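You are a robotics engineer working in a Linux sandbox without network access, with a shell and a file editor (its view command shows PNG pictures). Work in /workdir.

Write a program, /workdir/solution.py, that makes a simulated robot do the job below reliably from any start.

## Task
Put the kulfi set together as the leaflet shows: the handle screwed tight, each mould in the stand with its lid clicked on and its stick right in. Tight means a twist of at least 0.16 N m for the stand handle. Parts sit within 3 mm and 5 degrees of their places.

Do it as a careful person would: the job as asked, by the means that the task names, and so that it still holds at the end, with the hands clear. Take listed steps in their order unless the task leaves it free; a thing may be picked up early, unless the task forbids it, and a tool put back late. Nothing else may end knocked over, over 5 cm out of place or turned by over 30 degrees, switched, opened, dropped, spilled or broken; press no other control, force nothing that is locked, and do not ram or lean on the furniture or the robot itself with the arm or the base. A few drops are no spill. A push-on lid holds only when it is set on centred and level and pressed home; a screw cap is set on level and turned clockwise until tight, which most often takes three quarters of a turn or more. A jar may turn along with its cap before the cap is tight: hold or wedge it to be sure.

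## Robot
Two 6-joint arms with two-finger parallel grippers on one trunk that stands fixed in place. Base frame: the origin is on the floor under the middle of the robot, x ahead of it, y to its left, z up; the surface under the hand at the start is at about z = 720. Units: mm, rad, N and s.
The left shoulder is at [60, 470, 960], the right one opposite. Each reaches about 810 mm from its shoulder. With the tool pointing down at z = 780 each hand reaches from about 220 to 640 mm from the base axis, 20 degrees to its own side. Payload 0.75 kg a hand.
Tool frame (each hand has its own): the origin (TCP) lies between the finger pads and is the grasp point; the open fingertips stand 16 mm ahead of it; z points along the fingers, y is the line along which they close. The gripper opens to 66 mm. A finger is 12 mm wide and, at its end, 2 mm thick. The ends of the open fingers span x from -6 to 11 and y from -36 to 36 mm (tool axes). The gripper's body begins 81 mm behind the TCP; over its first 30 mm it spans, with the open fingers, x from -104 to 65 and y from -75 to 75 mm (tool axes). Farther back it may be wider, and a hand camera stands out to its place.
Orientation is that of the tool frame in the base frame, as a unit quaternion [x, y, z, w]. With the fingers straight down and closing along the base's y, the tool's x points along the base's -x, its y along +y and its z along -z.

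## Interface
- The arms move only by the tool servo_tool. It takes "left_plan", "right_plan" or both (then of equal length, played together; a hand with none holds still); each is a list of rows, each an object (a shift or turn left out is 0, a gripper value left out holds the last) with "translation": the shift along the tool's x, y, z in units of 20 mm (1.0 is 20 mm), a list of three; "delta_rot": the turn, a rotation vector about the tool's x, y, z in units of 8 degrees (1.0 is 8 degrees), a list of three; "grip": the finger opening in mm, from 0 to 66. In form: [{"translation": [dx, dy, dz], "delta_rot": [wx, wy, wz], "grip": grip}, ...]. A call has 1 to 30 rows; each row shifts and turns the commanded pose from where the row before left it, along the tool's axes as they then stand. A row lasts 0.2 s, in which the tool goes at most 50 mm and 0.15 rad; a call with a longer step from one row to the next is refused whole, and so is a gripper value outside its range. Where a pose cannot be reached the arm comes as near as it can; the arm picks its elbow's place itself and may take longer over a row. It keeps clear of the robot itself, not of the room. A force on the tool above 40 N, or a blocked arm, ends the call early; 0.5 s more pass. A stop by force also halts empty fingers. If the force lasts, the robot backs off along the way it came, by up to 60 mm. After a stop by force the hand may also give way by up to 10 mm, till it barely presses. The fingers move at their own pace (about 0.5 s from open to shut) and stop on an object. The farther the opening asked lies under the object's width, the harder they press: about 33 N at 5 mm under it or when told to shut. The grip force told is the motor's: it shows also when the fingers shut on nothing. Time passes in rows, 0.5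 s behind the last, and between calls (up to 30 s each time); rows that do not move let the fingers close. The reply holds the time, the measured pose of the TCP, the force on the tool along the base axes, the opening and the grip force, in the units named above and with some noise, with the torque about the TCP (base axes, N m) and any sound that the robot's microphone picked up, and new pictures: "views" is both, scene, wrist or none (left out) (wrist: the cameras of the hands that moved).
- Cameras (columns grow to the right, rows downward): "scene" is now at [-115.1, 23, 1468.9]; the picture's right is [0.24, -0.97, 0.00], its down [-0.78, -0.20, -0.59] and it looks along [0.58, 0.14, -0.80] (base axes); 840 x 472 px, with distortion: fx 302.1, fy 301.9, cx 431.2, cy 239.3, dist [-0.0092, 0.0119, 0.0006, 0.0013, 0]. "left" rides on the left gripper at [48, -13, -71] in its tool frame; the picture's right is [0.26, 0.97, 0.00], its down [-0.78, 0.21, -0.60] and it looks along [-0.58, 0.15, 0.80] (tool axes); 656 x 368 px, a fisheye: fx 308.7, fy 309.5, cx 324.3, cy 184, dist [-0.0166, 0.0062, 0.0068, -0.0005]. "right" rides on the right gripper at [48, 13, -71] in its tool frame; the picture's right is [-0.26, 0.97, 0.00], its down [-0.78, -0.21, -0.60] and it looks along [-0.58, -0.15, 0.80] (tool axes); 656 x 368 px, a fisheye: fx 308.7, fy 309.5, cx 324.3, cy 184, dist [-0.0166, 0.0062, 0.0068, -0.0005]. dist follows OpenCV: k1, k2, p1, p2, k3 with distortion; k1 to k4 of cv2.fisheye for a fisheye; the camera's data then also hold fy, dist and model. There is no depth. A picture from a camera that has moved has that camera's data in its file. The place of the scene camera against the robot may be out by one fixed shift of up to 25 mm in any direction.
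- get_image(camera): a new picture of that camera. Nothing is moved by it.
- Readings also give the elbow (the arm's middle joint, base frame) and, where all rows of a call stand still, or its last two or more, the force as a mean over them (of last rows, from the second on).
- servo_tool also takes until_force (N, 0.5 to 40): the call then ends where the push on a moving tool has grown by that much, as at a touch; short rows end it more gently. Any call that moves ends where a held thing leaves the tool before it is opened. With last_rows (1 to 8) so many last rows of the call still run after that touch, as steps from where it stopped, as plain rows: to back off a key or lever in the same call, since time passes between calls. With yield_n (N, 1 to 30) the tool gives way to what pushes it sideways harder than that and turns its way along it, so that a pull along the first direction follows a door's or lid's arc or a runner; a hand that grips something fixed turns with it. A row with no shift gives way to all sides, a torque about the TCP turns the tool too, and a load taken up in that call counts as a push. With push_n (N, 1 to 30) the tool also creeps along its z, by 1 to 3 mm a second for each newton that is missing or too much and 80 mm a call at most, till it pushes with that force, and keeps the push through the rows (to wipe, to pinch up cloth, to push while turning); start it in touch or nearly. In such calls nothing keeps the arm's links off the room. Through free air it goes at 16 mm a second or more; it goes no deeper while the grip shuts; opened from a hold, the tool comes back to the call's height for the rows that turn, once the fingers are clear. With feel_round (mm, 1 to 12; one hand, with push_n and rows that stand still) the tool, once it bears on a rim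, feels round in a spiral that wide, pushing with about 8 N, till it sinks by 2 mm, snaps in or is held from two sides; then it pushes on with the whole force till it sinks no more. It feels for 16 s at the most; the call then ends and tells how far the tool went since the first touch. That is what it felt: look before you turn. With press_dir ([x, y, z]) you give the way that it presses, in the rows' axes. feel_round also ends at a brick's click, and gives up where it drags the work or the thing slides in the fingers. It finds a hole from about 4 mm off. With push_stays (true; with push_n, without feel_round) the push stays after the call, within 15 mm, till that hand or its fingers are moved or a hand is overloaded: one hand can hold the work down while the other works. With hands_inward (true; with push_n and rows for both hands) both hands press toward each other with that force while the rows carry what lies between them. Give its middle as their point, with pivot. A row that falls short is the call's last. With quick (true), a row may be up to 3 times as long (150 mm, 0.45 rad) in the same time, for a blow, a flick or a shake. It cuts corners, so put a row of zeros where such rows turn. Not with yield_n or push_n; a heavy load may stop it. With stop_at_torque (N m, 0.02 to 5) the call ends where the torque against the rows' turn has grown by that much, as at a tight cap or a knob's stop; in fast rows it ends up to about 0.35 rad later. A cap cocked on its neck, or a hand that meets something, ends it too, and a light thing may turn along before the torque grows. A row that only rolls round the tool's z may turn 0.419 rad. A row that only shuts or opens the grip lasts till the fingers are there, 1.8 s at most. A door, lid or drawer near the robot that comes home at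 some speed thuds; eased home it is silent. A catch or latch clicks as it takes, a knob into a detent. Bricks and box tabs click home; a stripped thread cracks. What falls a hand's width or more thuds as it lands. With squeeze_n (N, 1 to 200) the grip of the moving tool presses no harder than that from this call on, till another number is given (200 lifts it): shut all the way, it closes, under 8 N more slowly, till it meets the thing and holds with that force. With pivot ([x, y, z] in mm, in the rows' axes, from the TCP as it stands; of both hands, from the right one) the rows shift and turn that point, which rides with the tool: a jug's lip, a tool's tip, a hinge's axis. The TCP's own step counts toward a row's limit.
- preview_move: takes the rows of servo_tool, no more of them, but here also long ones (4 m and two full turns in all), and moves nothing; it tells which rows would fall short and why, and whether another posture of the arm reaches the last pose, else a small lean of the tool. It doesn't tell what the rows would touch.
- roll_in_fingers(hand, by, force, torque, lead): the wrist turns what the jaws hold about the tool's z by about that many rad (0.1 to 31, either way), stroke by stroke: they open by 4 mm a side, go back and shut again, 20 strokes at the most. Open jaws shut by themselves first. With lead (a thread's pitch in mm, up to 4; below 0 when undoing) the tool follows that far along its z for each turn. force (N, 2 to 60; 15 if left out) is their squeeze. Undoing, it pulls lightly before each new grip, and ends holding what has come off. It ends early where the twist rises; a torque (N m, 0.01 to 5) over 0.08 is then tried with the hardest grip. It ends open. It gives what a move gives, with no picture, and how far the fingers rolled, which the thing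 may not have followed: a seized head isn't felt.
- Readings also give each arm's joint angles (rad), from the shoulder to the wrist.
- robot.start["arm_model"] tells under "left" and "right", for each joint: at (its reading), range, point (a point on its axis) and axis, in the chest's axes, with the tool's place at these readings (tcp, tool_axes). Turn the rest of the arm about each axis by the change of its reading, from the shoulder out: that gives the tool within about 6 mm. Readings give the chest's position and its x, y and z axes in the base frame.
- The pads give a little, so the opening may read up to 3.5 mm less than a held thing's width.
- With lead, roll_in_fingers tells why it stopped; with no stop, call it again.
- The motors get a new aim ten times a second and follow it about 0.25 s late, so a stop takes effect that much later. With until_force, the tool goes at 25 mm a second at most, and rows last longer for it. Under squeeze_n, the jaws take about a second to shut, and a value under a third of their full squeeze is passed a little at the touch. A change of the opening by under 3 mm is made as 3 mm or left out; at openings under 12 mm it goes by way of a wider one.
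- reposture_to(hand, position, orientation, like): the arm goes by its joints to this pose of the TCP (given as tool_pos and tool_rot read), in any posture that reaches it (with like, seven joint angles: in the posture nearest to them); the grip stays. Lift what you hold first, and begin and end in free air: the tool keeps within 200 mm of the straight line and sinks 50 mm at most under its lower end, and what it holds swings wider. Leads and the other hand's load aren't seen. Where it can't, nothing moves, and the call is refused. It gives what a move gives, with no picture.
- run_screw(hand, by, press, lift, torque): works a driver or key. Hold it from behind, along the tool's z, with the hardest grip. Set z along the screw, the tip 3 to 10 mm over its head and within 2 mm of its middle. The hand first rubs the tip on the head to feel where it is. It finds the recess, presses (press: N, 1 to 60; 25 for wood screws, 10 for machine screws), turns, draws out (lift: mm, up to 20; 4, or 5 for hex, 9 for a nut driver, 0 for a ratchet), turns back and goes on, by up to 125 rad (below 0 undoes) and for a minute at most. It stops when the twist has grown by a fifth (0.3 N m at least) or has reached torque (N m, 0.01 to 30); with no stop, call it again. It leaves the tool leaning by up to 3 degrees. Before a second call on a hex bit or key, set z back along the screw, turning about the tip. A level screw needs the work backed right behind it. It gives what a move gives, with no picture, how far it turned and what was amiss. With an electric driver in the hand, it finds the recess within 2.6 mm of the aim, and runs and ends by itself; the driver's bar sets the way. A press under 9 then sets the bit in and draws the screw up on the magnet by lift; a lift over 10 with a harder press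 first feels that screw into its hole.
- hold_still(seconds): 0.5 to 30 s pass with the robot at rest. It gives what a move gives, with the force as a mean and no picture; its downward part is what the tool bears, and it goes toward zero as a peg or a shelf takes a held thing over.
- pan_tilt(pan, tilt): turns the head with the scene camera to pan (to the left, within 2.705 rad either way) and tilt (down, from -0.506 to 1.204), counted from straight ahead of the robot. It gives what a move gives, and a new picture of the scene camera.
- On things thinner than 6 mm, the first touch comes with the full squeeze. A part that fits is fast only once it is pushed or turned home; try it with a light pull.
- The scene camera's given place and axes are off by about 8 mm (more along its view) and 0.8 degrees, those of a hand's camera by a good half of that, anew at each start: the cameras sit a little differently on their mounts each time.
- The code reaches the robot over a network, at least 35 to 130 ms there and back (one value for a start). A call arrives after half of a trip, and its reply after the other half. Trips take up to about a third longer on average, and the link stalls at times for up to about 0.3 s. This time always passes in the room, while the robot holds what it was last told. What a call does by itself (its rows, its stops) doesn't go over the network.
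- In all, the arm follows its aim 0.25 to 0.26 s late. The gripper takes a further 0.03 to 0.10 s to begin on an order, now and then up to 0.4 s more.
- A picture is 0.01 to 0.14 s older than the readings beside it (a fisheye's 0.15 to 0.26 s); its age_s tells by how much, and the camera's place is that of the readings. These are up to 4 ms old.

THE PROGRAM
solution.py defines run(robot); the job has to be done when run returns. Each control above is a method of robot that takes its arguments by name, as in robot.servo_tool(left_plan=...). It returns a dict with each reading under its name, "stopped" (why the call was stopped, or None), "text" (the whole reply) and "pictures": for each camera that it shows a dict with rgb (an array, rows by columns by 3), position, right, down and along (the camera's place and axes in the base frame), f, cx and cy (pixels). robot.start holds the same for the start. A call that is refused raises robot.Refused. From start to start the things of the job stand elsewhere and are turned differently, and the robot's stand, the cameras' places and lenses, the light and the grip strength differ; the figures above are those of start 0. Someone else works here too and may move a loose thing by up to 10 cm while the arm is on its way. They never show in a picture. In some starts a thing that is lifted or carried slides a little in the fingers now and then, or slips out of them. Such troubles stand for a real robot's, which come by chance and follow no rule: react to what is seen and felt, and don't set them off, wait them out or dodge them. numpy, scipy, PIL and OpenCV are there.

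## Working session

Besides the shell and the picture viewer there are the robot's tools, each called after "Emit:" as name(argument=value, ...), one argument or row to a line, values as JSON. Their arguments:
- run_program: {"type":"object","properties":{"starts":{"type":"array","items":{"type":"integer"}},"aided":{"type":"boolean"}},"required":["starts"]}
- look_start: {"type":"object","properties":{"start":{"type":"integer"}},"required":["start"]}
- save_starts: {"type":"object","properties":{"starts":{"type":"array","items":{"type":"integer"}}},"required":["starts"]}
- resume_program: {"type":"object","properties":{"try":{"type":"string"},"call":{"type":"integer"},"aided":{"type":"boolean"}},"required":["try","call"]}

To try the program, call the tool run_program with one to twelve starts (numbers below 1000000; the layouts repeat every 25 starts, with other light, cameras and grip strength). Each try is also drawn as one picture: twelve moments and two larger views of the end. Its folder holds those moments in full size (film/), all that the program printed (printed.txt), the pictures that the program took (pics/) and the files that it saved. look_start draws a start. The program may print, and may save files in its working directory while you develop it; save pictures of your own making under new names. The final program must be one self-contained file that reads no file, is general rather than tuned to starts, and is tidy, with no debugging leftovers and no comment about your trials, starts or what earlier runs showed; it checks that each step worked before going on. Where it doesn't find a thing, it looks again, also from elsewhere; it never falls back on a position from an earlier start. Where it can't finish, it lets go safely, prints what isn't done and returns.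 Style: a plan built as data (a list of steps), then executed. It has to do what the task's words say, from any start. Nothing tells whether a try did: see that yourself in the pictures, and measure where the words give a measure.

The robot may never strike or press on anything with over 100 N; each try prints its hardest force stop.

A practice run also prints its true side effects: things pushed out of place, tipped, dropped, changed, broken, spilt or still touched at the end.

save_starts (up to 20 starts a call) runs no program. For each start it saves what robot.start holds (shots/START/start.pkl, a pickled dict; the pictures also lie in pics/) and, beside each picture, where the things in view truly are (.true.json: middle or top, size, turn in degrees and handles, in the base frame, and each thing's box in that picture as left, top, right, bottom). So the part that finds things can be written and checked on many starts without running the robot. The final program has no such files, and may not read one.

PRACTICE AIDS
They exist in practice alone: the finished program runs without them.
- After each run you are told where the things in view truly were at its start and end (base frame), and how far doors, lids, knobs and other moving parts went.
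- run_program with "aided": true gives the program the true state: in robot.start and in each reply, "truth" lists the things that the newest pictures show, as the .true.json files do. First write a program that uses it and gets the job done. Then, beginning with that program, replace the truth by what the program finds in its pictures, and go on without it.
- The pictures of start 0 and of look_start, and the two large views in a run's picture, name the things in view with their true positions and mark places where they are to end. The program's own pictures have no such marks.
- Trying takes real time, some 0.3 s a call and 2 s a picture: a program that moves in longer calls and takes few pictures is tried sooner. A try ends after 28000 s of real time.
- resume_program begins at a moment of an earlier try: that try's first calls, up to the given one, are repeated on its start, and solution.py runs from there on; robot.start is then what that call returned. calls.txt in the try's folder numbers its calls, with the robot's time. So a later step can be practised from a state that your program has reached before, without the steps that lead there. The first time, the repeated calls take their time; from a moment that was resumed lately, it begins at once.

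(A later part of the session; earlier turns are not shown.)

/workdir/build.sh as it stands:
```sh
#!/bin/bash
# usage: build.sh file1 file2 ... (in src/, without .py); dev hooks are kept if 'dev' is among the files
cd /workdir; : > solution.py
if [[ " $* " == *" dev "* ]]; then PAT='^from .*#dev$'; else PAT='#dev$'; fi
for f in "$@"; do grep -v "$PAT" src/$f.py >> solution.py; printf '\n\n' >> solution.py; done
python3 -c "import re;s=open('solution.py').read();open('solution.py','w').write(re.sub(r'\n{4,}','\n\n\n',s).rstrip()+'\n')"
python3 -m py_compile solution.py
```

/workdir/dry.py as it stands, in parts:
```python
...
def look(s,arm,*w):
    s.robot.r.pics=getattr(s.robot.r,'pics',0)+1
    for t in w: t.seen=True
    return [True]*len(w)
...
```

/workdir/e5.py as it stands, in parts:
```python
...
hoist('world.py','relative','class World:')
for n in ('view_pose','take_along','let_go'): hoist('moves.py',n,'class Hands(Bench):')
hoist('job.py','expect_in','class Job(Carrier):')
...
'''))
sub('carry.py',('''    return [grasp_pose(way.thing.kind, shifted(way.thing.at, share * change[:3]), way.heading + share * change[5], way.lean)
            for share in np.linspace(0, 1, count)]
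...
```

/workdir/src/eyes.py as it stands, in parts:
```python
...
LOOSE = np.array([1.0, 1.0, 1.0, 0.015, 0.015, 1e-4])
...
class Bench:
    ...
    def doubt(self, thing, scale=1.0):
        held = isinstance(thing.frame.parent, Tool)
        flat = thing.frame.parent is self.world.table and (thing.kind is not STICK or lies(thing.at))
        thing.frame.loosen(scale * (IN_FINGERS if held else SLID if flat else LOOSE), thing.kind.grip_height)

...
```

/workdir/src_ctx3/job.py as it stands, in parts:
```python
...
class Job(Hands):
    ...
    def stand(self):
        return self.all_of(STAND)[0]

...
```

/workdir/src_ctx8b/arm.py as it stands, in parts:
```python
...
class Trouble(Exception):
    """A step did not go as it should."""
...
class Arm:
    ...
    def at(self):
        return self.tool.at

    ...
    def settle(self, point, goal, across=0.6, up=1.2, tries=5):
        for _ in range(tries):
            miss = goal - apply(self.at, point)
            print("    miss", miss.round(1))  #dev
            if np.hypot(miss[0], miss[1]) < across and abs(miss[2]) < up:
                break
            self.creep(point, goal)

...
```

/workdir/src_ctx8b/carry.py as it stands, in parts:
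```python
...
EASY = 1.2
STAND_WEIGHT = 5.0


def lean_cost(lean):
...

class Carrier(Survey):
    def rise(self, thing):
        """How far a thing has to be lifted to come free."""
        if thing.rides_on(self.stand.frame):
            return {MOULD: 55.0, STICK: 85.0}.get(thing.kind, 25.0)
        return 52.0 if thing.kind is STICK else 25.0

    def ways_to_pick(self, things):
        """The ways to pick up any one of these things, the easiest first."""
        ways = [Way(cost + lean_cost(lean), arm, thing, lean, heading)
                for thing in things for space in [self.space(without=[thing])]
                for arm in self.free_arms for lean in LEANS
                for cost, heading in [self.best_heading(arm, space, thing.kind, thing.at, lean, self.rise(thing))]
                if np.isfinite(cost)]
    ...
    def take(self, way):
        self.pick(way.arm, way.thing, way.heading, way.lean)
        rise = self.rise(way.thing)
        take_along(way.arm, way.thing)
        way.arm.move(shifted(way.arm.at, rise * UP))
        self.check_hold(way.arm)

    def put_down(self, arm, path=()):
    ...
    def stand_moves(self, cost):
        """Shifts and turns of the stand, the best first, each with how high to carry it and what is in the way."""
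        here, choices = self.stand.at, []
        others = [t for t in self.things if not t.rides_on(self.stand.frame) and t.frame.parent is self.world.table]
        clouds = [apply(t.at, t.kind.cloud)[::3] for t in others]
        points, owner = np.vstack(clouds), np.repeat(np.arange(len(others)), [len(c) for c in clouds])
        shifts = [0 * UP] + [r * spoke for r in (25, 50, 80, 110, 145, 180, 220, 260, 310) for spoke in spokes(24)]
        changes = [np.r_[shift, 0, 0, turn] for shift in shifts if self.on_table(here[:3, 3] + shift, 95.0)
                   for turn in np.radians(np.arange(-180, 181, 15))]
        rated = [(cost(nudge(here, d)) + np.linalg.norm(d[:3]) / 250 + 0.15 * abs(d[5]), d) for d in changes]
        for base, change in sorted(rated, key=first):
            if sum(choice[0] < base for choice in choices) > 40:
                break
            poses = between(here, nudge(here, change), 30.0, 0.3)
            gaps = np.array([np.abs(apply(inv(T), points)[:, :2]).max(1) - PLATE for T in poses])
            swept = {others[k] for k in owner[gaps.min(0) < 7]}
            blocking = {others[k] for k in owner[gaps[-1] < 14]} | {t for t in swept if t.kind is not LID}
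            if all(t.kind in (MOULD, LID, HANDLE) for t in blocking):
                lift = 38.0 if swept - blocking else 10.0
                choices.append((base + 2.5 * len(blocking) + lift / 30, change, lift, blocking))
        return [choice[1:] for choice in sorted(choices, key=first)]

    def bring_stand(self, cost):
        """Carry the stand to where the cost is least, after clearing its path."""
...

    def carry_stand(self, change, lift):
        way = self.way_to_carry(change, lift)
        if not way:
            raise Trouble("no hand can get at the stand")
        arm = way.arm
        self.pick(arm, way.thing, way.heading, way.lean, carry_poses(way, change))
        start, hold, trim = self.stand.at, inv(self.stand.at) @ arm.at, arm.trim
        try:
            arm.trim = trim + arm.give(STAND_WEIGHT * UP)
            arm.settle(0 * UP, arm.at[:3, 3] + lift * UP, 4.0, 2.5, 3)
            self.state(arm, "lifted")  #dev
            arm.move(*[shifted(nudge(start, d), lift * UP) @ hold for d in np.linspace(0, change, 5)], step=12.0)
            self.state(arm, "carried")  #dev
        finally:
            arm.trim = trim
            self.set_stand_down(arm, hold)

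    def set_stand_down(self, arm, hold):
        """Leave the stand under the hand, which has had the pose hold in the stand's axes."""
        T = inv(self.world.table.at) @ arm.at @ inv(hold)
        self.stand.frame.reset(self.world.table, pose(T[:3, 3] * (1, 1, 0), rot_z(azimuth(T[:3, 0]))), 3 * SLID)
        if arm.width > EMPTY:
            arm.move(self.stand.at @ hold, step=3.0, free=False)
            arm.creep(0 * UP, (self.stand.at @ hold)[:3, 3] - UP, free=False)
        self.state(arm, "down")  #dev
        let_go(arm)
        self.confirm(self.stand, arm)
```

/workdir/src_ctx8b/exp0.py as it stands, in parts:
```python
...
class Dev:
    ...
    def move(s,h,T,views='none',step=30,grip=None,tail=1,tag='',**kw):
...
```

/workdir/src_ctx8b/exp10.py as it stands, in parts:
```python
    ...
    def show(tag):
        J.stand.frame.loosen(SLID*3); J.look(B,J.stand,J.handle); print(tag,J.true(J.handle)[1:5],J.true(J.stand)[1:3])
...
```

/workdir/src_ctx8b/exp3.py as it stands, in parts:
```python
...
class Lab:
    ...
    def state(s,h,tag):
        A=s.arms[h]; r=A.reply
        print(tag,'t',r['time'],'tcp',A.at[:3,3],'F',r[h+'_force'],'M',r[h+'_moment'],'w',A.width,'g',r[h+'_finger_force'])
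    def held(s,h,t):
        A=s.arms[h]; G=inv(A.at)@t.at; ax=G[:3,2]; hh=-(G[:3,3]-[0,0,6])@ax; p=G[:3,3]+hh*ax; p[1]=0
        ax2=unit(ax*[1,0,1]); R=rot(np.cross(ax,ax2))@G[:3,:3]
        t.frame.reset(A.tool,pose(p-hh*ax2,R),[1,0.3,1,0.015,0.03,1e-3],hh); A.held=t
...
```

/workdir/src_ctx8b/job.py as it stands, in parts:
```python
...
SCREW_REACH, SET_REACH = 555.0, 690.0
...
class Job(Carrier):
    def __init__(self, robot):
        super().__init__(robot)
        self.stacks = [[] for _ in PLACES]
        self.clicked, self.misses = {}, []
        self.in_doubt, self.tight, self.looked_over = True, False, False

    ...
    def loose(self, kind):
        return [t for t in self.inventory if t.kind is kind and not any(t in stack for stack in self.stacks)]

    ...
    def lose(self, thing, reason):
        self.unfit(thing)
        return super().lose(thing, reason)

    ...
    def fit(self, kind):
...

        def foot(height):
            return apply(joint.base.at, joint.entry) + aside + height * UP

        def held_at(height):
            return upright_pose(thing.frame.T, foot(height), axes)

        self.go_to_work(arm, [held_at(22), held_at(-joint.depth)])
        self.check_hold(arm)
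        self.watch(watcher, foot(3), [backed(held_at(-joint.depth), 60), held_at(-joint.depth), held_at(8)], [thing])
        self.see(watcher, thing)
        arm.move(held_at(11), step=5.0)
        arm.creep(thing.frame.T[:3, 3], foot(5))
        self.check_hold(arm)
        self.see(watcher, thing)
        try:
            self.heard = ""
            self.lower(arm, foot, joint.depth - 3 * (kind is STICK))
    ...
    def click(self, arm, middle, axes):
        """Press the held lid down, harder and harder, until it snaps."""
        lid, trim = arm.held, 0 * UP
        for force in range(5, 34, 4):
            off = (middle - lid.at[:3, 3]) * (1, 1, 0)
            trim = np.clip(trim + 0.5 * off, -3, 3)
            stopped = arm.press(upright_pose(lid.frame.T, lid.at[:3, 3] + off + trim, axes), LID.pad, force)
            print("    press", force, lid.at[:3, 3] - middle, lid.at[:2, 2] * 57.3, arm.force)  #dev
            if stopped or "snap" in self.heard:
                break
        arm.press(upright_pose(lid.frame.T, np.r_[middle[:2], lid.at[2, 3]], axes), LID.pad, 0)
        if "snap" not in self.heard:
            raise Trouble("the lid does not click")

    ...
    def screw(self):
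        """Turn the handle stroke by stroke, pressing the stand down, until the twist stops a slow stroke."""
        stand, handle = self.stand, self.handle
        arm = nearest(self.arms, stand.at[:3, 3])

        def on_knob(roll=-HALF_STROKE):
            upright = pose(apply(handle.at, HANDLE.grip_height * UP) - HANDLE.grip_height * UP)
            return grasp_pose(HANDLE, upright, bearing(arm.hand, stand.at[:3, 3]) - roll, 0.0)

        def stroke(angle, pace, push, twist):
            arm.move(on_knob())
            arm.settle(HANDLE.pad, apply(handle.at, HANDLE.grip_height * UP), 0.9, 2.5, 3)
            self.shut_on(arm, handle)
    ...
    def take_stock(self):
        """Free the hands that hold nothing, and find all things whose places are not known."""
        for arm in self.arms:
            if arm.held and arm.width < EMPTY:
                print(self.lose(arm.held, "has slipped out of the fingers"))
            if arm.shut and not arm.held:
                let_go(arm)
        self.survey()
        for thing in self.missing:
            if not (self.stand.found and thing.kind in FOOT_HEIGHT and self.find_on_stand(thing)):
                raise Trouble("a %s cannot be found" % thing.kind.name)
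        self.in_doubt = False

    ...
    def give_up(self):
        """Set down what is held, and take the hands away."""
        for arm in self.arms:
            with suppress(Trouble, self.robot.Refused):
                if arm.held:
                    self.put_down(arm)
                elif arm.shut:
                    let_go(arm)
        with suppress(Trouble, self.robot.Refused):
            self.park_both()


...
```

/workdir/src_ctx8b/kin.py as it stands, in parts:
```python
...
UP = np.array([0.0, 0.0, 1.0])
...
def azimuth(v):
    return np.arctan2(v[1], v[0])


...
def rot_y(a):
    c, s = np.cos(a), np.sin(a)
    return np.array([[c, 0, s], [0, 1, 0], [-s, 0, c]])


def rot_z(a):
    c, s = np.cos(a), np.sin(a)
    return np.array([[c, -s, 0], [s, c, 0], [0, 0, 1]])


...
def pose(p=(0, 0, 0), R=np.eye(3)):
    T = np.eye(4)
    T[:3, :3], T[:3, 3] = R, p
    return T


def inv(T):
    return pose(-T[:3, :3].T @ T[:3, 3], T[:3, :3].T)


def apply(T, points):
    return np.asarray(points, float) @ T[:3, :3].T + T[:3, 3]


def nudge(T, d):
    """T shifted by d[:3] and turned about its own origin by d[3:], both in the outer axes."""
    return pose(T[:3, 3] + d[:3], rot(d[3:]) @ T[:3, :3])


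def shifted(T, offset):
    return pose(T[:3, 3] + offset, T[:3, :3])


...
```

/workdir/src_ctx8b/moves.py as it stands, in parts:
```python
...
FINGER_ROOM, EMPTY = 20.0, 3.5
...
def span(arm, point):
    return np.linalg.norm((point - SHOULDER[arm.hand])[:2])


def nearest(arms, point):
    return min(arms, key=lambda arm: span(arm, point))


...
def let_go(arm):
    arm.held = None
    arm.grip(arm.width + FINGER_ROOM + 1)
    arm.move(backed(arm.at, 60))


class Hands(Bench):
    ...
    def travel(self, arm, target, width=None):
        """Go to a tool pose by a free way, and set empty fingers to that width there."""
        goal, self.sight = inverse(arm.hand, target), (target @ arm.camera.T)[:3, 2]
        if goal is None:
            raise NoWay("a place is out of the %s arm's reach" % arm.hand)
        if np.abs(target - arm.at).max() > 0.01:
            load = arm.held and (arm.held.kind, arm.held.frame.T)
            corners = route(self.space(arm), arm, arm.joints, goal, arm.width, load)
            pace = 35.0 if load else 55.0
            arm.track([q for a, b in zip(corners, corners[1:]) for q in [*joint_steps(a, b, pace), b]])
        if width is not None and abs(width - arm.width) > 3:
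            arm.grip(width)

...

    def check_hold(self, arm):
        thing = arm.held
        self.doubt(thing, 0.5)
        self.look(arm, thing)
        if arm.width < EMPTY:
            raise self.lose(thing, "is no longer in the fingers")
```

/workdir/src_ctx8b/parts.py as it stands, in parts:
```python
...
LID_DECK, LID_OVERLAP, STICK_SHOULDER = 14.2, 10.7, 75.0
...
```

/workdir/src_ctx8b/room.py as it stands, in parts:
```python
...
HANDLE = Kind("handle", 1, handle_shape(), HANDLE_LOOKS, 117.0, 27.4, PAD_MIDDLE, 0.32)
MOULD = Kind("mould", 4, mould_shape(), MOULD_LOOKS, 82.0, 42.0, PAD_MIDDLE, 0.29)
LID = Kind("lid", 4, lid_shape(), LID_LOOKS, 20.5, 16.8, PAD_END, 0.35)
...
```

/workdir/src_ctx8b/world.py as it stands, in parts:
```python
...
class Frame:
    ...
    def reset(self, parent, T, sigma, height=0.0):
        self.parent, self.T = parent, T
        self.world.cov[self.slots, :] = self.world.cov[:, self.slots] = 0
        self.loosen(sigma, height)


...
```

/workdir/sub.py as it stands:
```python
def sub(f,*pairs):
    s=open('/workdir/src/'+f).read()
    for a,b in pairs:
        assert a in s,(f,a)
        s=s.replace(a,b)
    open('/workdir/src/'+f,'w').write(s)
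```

```bash
cd /workdir && cat > e8.py <<'E'
from sub import sub
sub('moves.py',('''    def check_hold(self, arm):
        thing = arm.held
        self.doubt(thing, 0.5)
        self.look(arm, thing)
        if arm.width < EMPTY:
            raise self.lose(thing, "is no longer in the fingers")
''','''    def find_in_fingers(self, arm):
        """See how the held thing sits in the fingers; tells whether that is still much as it was."""
        thing, before = arm.held, arm.held.frame.T
        if arm.width < EMPTY:
            raise self.lose(thing, "is no longer in the fingers")
        pivot = pose(apply(before, thing.kind.grip_height * UP))
        self.doubt(thing, 0.5)
        for swing in (0.0, 0.5, -0.5, 1.0, -1.0, 1.5, -1.5):
            thing.frame.T = pivot @ pose(R=rot_y(swing)) @ inv(pivot) @ before
            if self.look(arm, thing)[0]:
                return thing.frame.T[:3, 2] @ before[:3, 2] > 0.96
        thing.frame.T = before
        return False

    def check_hold(self, arm):
        if not self.find_in_fingers(arm):
            raise Trouble("the %s has swung in the fingers" % arm.held.kind.name)
'''),
('if width is not None and abs(width - arm.width) > 3:','if width is not None and not arm.held and abs(width - arm.width) > 3:'))
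sub('carry.py',('''        self.check_hold(way.arm)
''','''        self.find_in_fingers(way.arm)
'''),('''        self.check_hold(arm)
''','''        self.find_in_fingers(arm)
'''),
('''STAND_WEIGHT = 5.0
''','''STAND_WEIGHT = 5.0
HANGING = np.array([1.5, 1.5, 4.0, 0.025, 0.025, 0.15])
'''),
('''class Carrier(Survey):
''','''class Carrier(Survey):
    def __init__(self, robot):
        super().__init__(robot)
        self.tight = False

'''),
('lift = 38.0 if swept - blocking else 10.0','lift = 40.0 if swept - blocking else 15.0'),
('''    def carry_stand(self, change, lift):
''','''    def carry_stand(self, change, lift):
        """Move the stand in short legs and see after each that it has followed: a quarter turn would not show."""
'''),
('''            arm.settle(0 * UP, arm.at[:3, 3] + lift * UP, 4.0, 2.5, 3)
            self.state(arm, "lifted")  #dev
            arm.move(*[shifted(nudge(start, d), lift * UP) @ hold for d in np.linspace(0, change, 5)], step=12.0)
            self.state(arm, "carried")  #dev
        finally:
            arm.trim = trim
            self.set_stand_down(arm, hold)
''','''            arm.settle(0 * UP, arm.at[:3, 3] + lift * UP, 4.0, 2.5, 3)
            lag = first_lag = self.stand_lag(arm, hold)
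            for d in np.linspace(0, change, 2 + int(abs(change[5]) / 0.55))[1:]:
                arm.move(shifted(nudge(start, d), lift * UP) @ hold, step=12.0)
                lag = self.stand_lag(arm, hold)
                if abs(lag - first_lag) > 0.15:
                    self.tight = False
                    raise Trouble("the stand does not turn with the hand")
        finally:
            arm.trim = trim
            self.set_stand_down(arm, pose(R=rot_z(lag)) @ hold)

    def stand_lag(self, arm, hold):
        """By what angle the lifted stand is seen to trail the hand that took it at the pose hold."""
        expected = inv(self.world.table.at) @ arm.at @ inv(hold)
        self.stand.frame.reset(self.world.table, expected, HANGING, hold[2, 3])
        if self.look(arm, self.stand)[0] is False:
            raise Trouble("the stand is not to be seen under the hand")
        self.state(arm, "hanging z %.1f of %.1f tilt %s lag %.3f" % (self.stand.frame.T[2, 3], expected[2, 3], self.stand.at[:2, 2], azimuth((inv(self.stand.frame.T) @ expected)[:3, 0])))  #dev
        return azimuth((inv(self.stand.frame.T) @ expected)[:3, 0])
'''),
('start, hold, trim = self.stand.at, inv(self.stand.at) @ arm.at, arm.trim','start, hold, trim, lag = self.stand.at, inv(self.stand.at) @ arm.at, arm.trim, 0.0'))
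sub('job.py',('self.in_doubt, self.tight, self.looked_over = True, False, False','self.in_doubt, self.looked_over = True, False'),
('''            if stopped or "snap" in self.heard:
''','''            if stopped or "snap" in self.heard or lid.at[2, 3] < middle[2] - 2 * LID_OVERLAP:
'''),
('''        arm = nearest(self.arms, stand.at[:3, 3])
''','''        arm = nearest(self.free_arms, stand.at[:3, 3])
        if span(arm, stand.at[:3, 3]) > SCREW_REACH + 20:
            self.bring_stand(lambda T: max(span(arm, T[:3, 3]), SCREW_REACH - 10))
'''),
('''            if arm.shut and not arm.held:
                let_go(arm)
''','''            if arm.held:
                self.find_in_fingers(arm)
            elif arm.shut:
                let_go(arm)
'''))
E
python3 e8.py && ./mk.sh && python3 unused.py | head -3 && ./mk.sh dev && python3 dry.py 14; cat > src/exp16.py <<'E'
_lag=Carrier.stand_lag; _N=Counter()
def stand_lag(J,arm,hold):
    stage=sum(not J.loose(k) for k in (HANDLE,MOULD,LID)); _N[stage]+=1; lag=_lag(J,arm,hold)
    if stage in (1,3) and _N[stage]==3:
        J.tight=False; raise Trouble('PRETEND LOOSE')
    return lag
Carrier.stand_lag=stand_lag
E
./mk.sh dev exp16
```

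```text
unused [('run', 2172)]
twice []
2191 lines; long: []
== 14 cpu 34 robot 772 pics 194
handle L 12 0.0 all 0.0 | mould L 24 0.0 all 0.7 | mould L 24 0.0 all 1.0 | mould L 24 0.0 all 2.8 | STAND [459.  73.] [-12.5   21.65   2.62] 15.0 [] | mould L 24 0.0 all 1.2 | mould L 24 0.0 all 1.2 | mould L 24 0.0 all 1.2 | lid L 12 0.0 all 0.0 | lid R 24 0.0 all 0.6 | lid L 35 0.0 all 2.2 | STAND [446.42  94.63] [-102.53 -102.53   -2.62] 15.0 [] | lid R 0 0.0 all 0.1 | lid R 0 0.5 all 0.6 | stick R 12 0.1 all 0.1 | stick R 0 0.1 all 0.1 | stick R 35 0.0 all 2.7 | STAND [343.97  -7.91] [0.   0.   2.88] 15.0 [] | stick R 12 0.0 all 0.0 | stick R 24 0.1 all 0.2
```

```bash
cd /workdir && ls && wc -l src/*.py solution.py && cat mk.sh
```

```text
__pycache__
build.sh
cal0.pkl
ck.py
clean.sh
crop.py
dry.py
dv.py
e1.py
e2.py
e3.py
e4.py
e5.py
e6.py
e7.py
e8.py
fd.py
fits.pkl
geo.py
log.txt
ly.py
mk.sh
mont.py
parts_param.py
pics
runs
shots
solution.py
solution_032.py
src
src_ctx3
src_ctx5
src_ctx7
src_ctx8a
src_ctx8b
start0
sub.py
t10.py
t11.py
t12.py
t13.py
t14.py
t15.py
t16.py
t17.py
t18.py
t19.py
t2.py
t20.py
t21.py
t22.py
t23.py
t24.py
t25.py
t26.py
t27.py
t28.py
t29.py
t3.py
t30.py
t31.py
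t32.py
t33.py
t34.py
t35.py
t36.py
t37.py
t38.py
t39.py
t4.py
t40.py
t41.py
t42.py
t43.py
t44.py
t45.py
t46.py
t47.py
t48.py
t49.py
t5.py
t50.py
t51.py
t52.py
t6.py
t7.py
t8.py
t9.py
t_cal.py
t_fing.py
t_stand.py
unused.py
v
views6.pkl
   192 src/arm.py
   130 src/arm_old.py
    54 src/cam.py
   175 src/carry.py
    63 src/dev.py
    38 src/exp0.py
    29 src/exp1.py
    12 src/exp10.py
    19 src/exp11.py
     9 src/exp12.py
    16 src/exp13.py
    10 src/exp14.py
     8 src/exp15.py
     7 src/exp16.py
    48 src/exp2.py
    96 src/exp3.py
    43 src/exp4.py
    32 src/exp5.py
    22 src/exp6.py
    25 src/exp7.py
    14 src/exp8.py
    13 src/exp9.py
   114 src/eyes.py
   234 src/fit.py
   362 src/job.py
   421 src/job_old.py
   156 src/kin.py
   230 src/moves.py
    60 src/parts.py
   166 src/room.py
    78 src/shapes.py
   137 src/spot.py
   104 src/survey.py
   142 src/world.py
  2290 solution.py
  5549 total
#!/bin/bash
# mk.sh [dev [expN]]
cd /workdir; ./build.sh kin cam fit shapes parts world spot arm room eyes moves survey carry job "$@"
```

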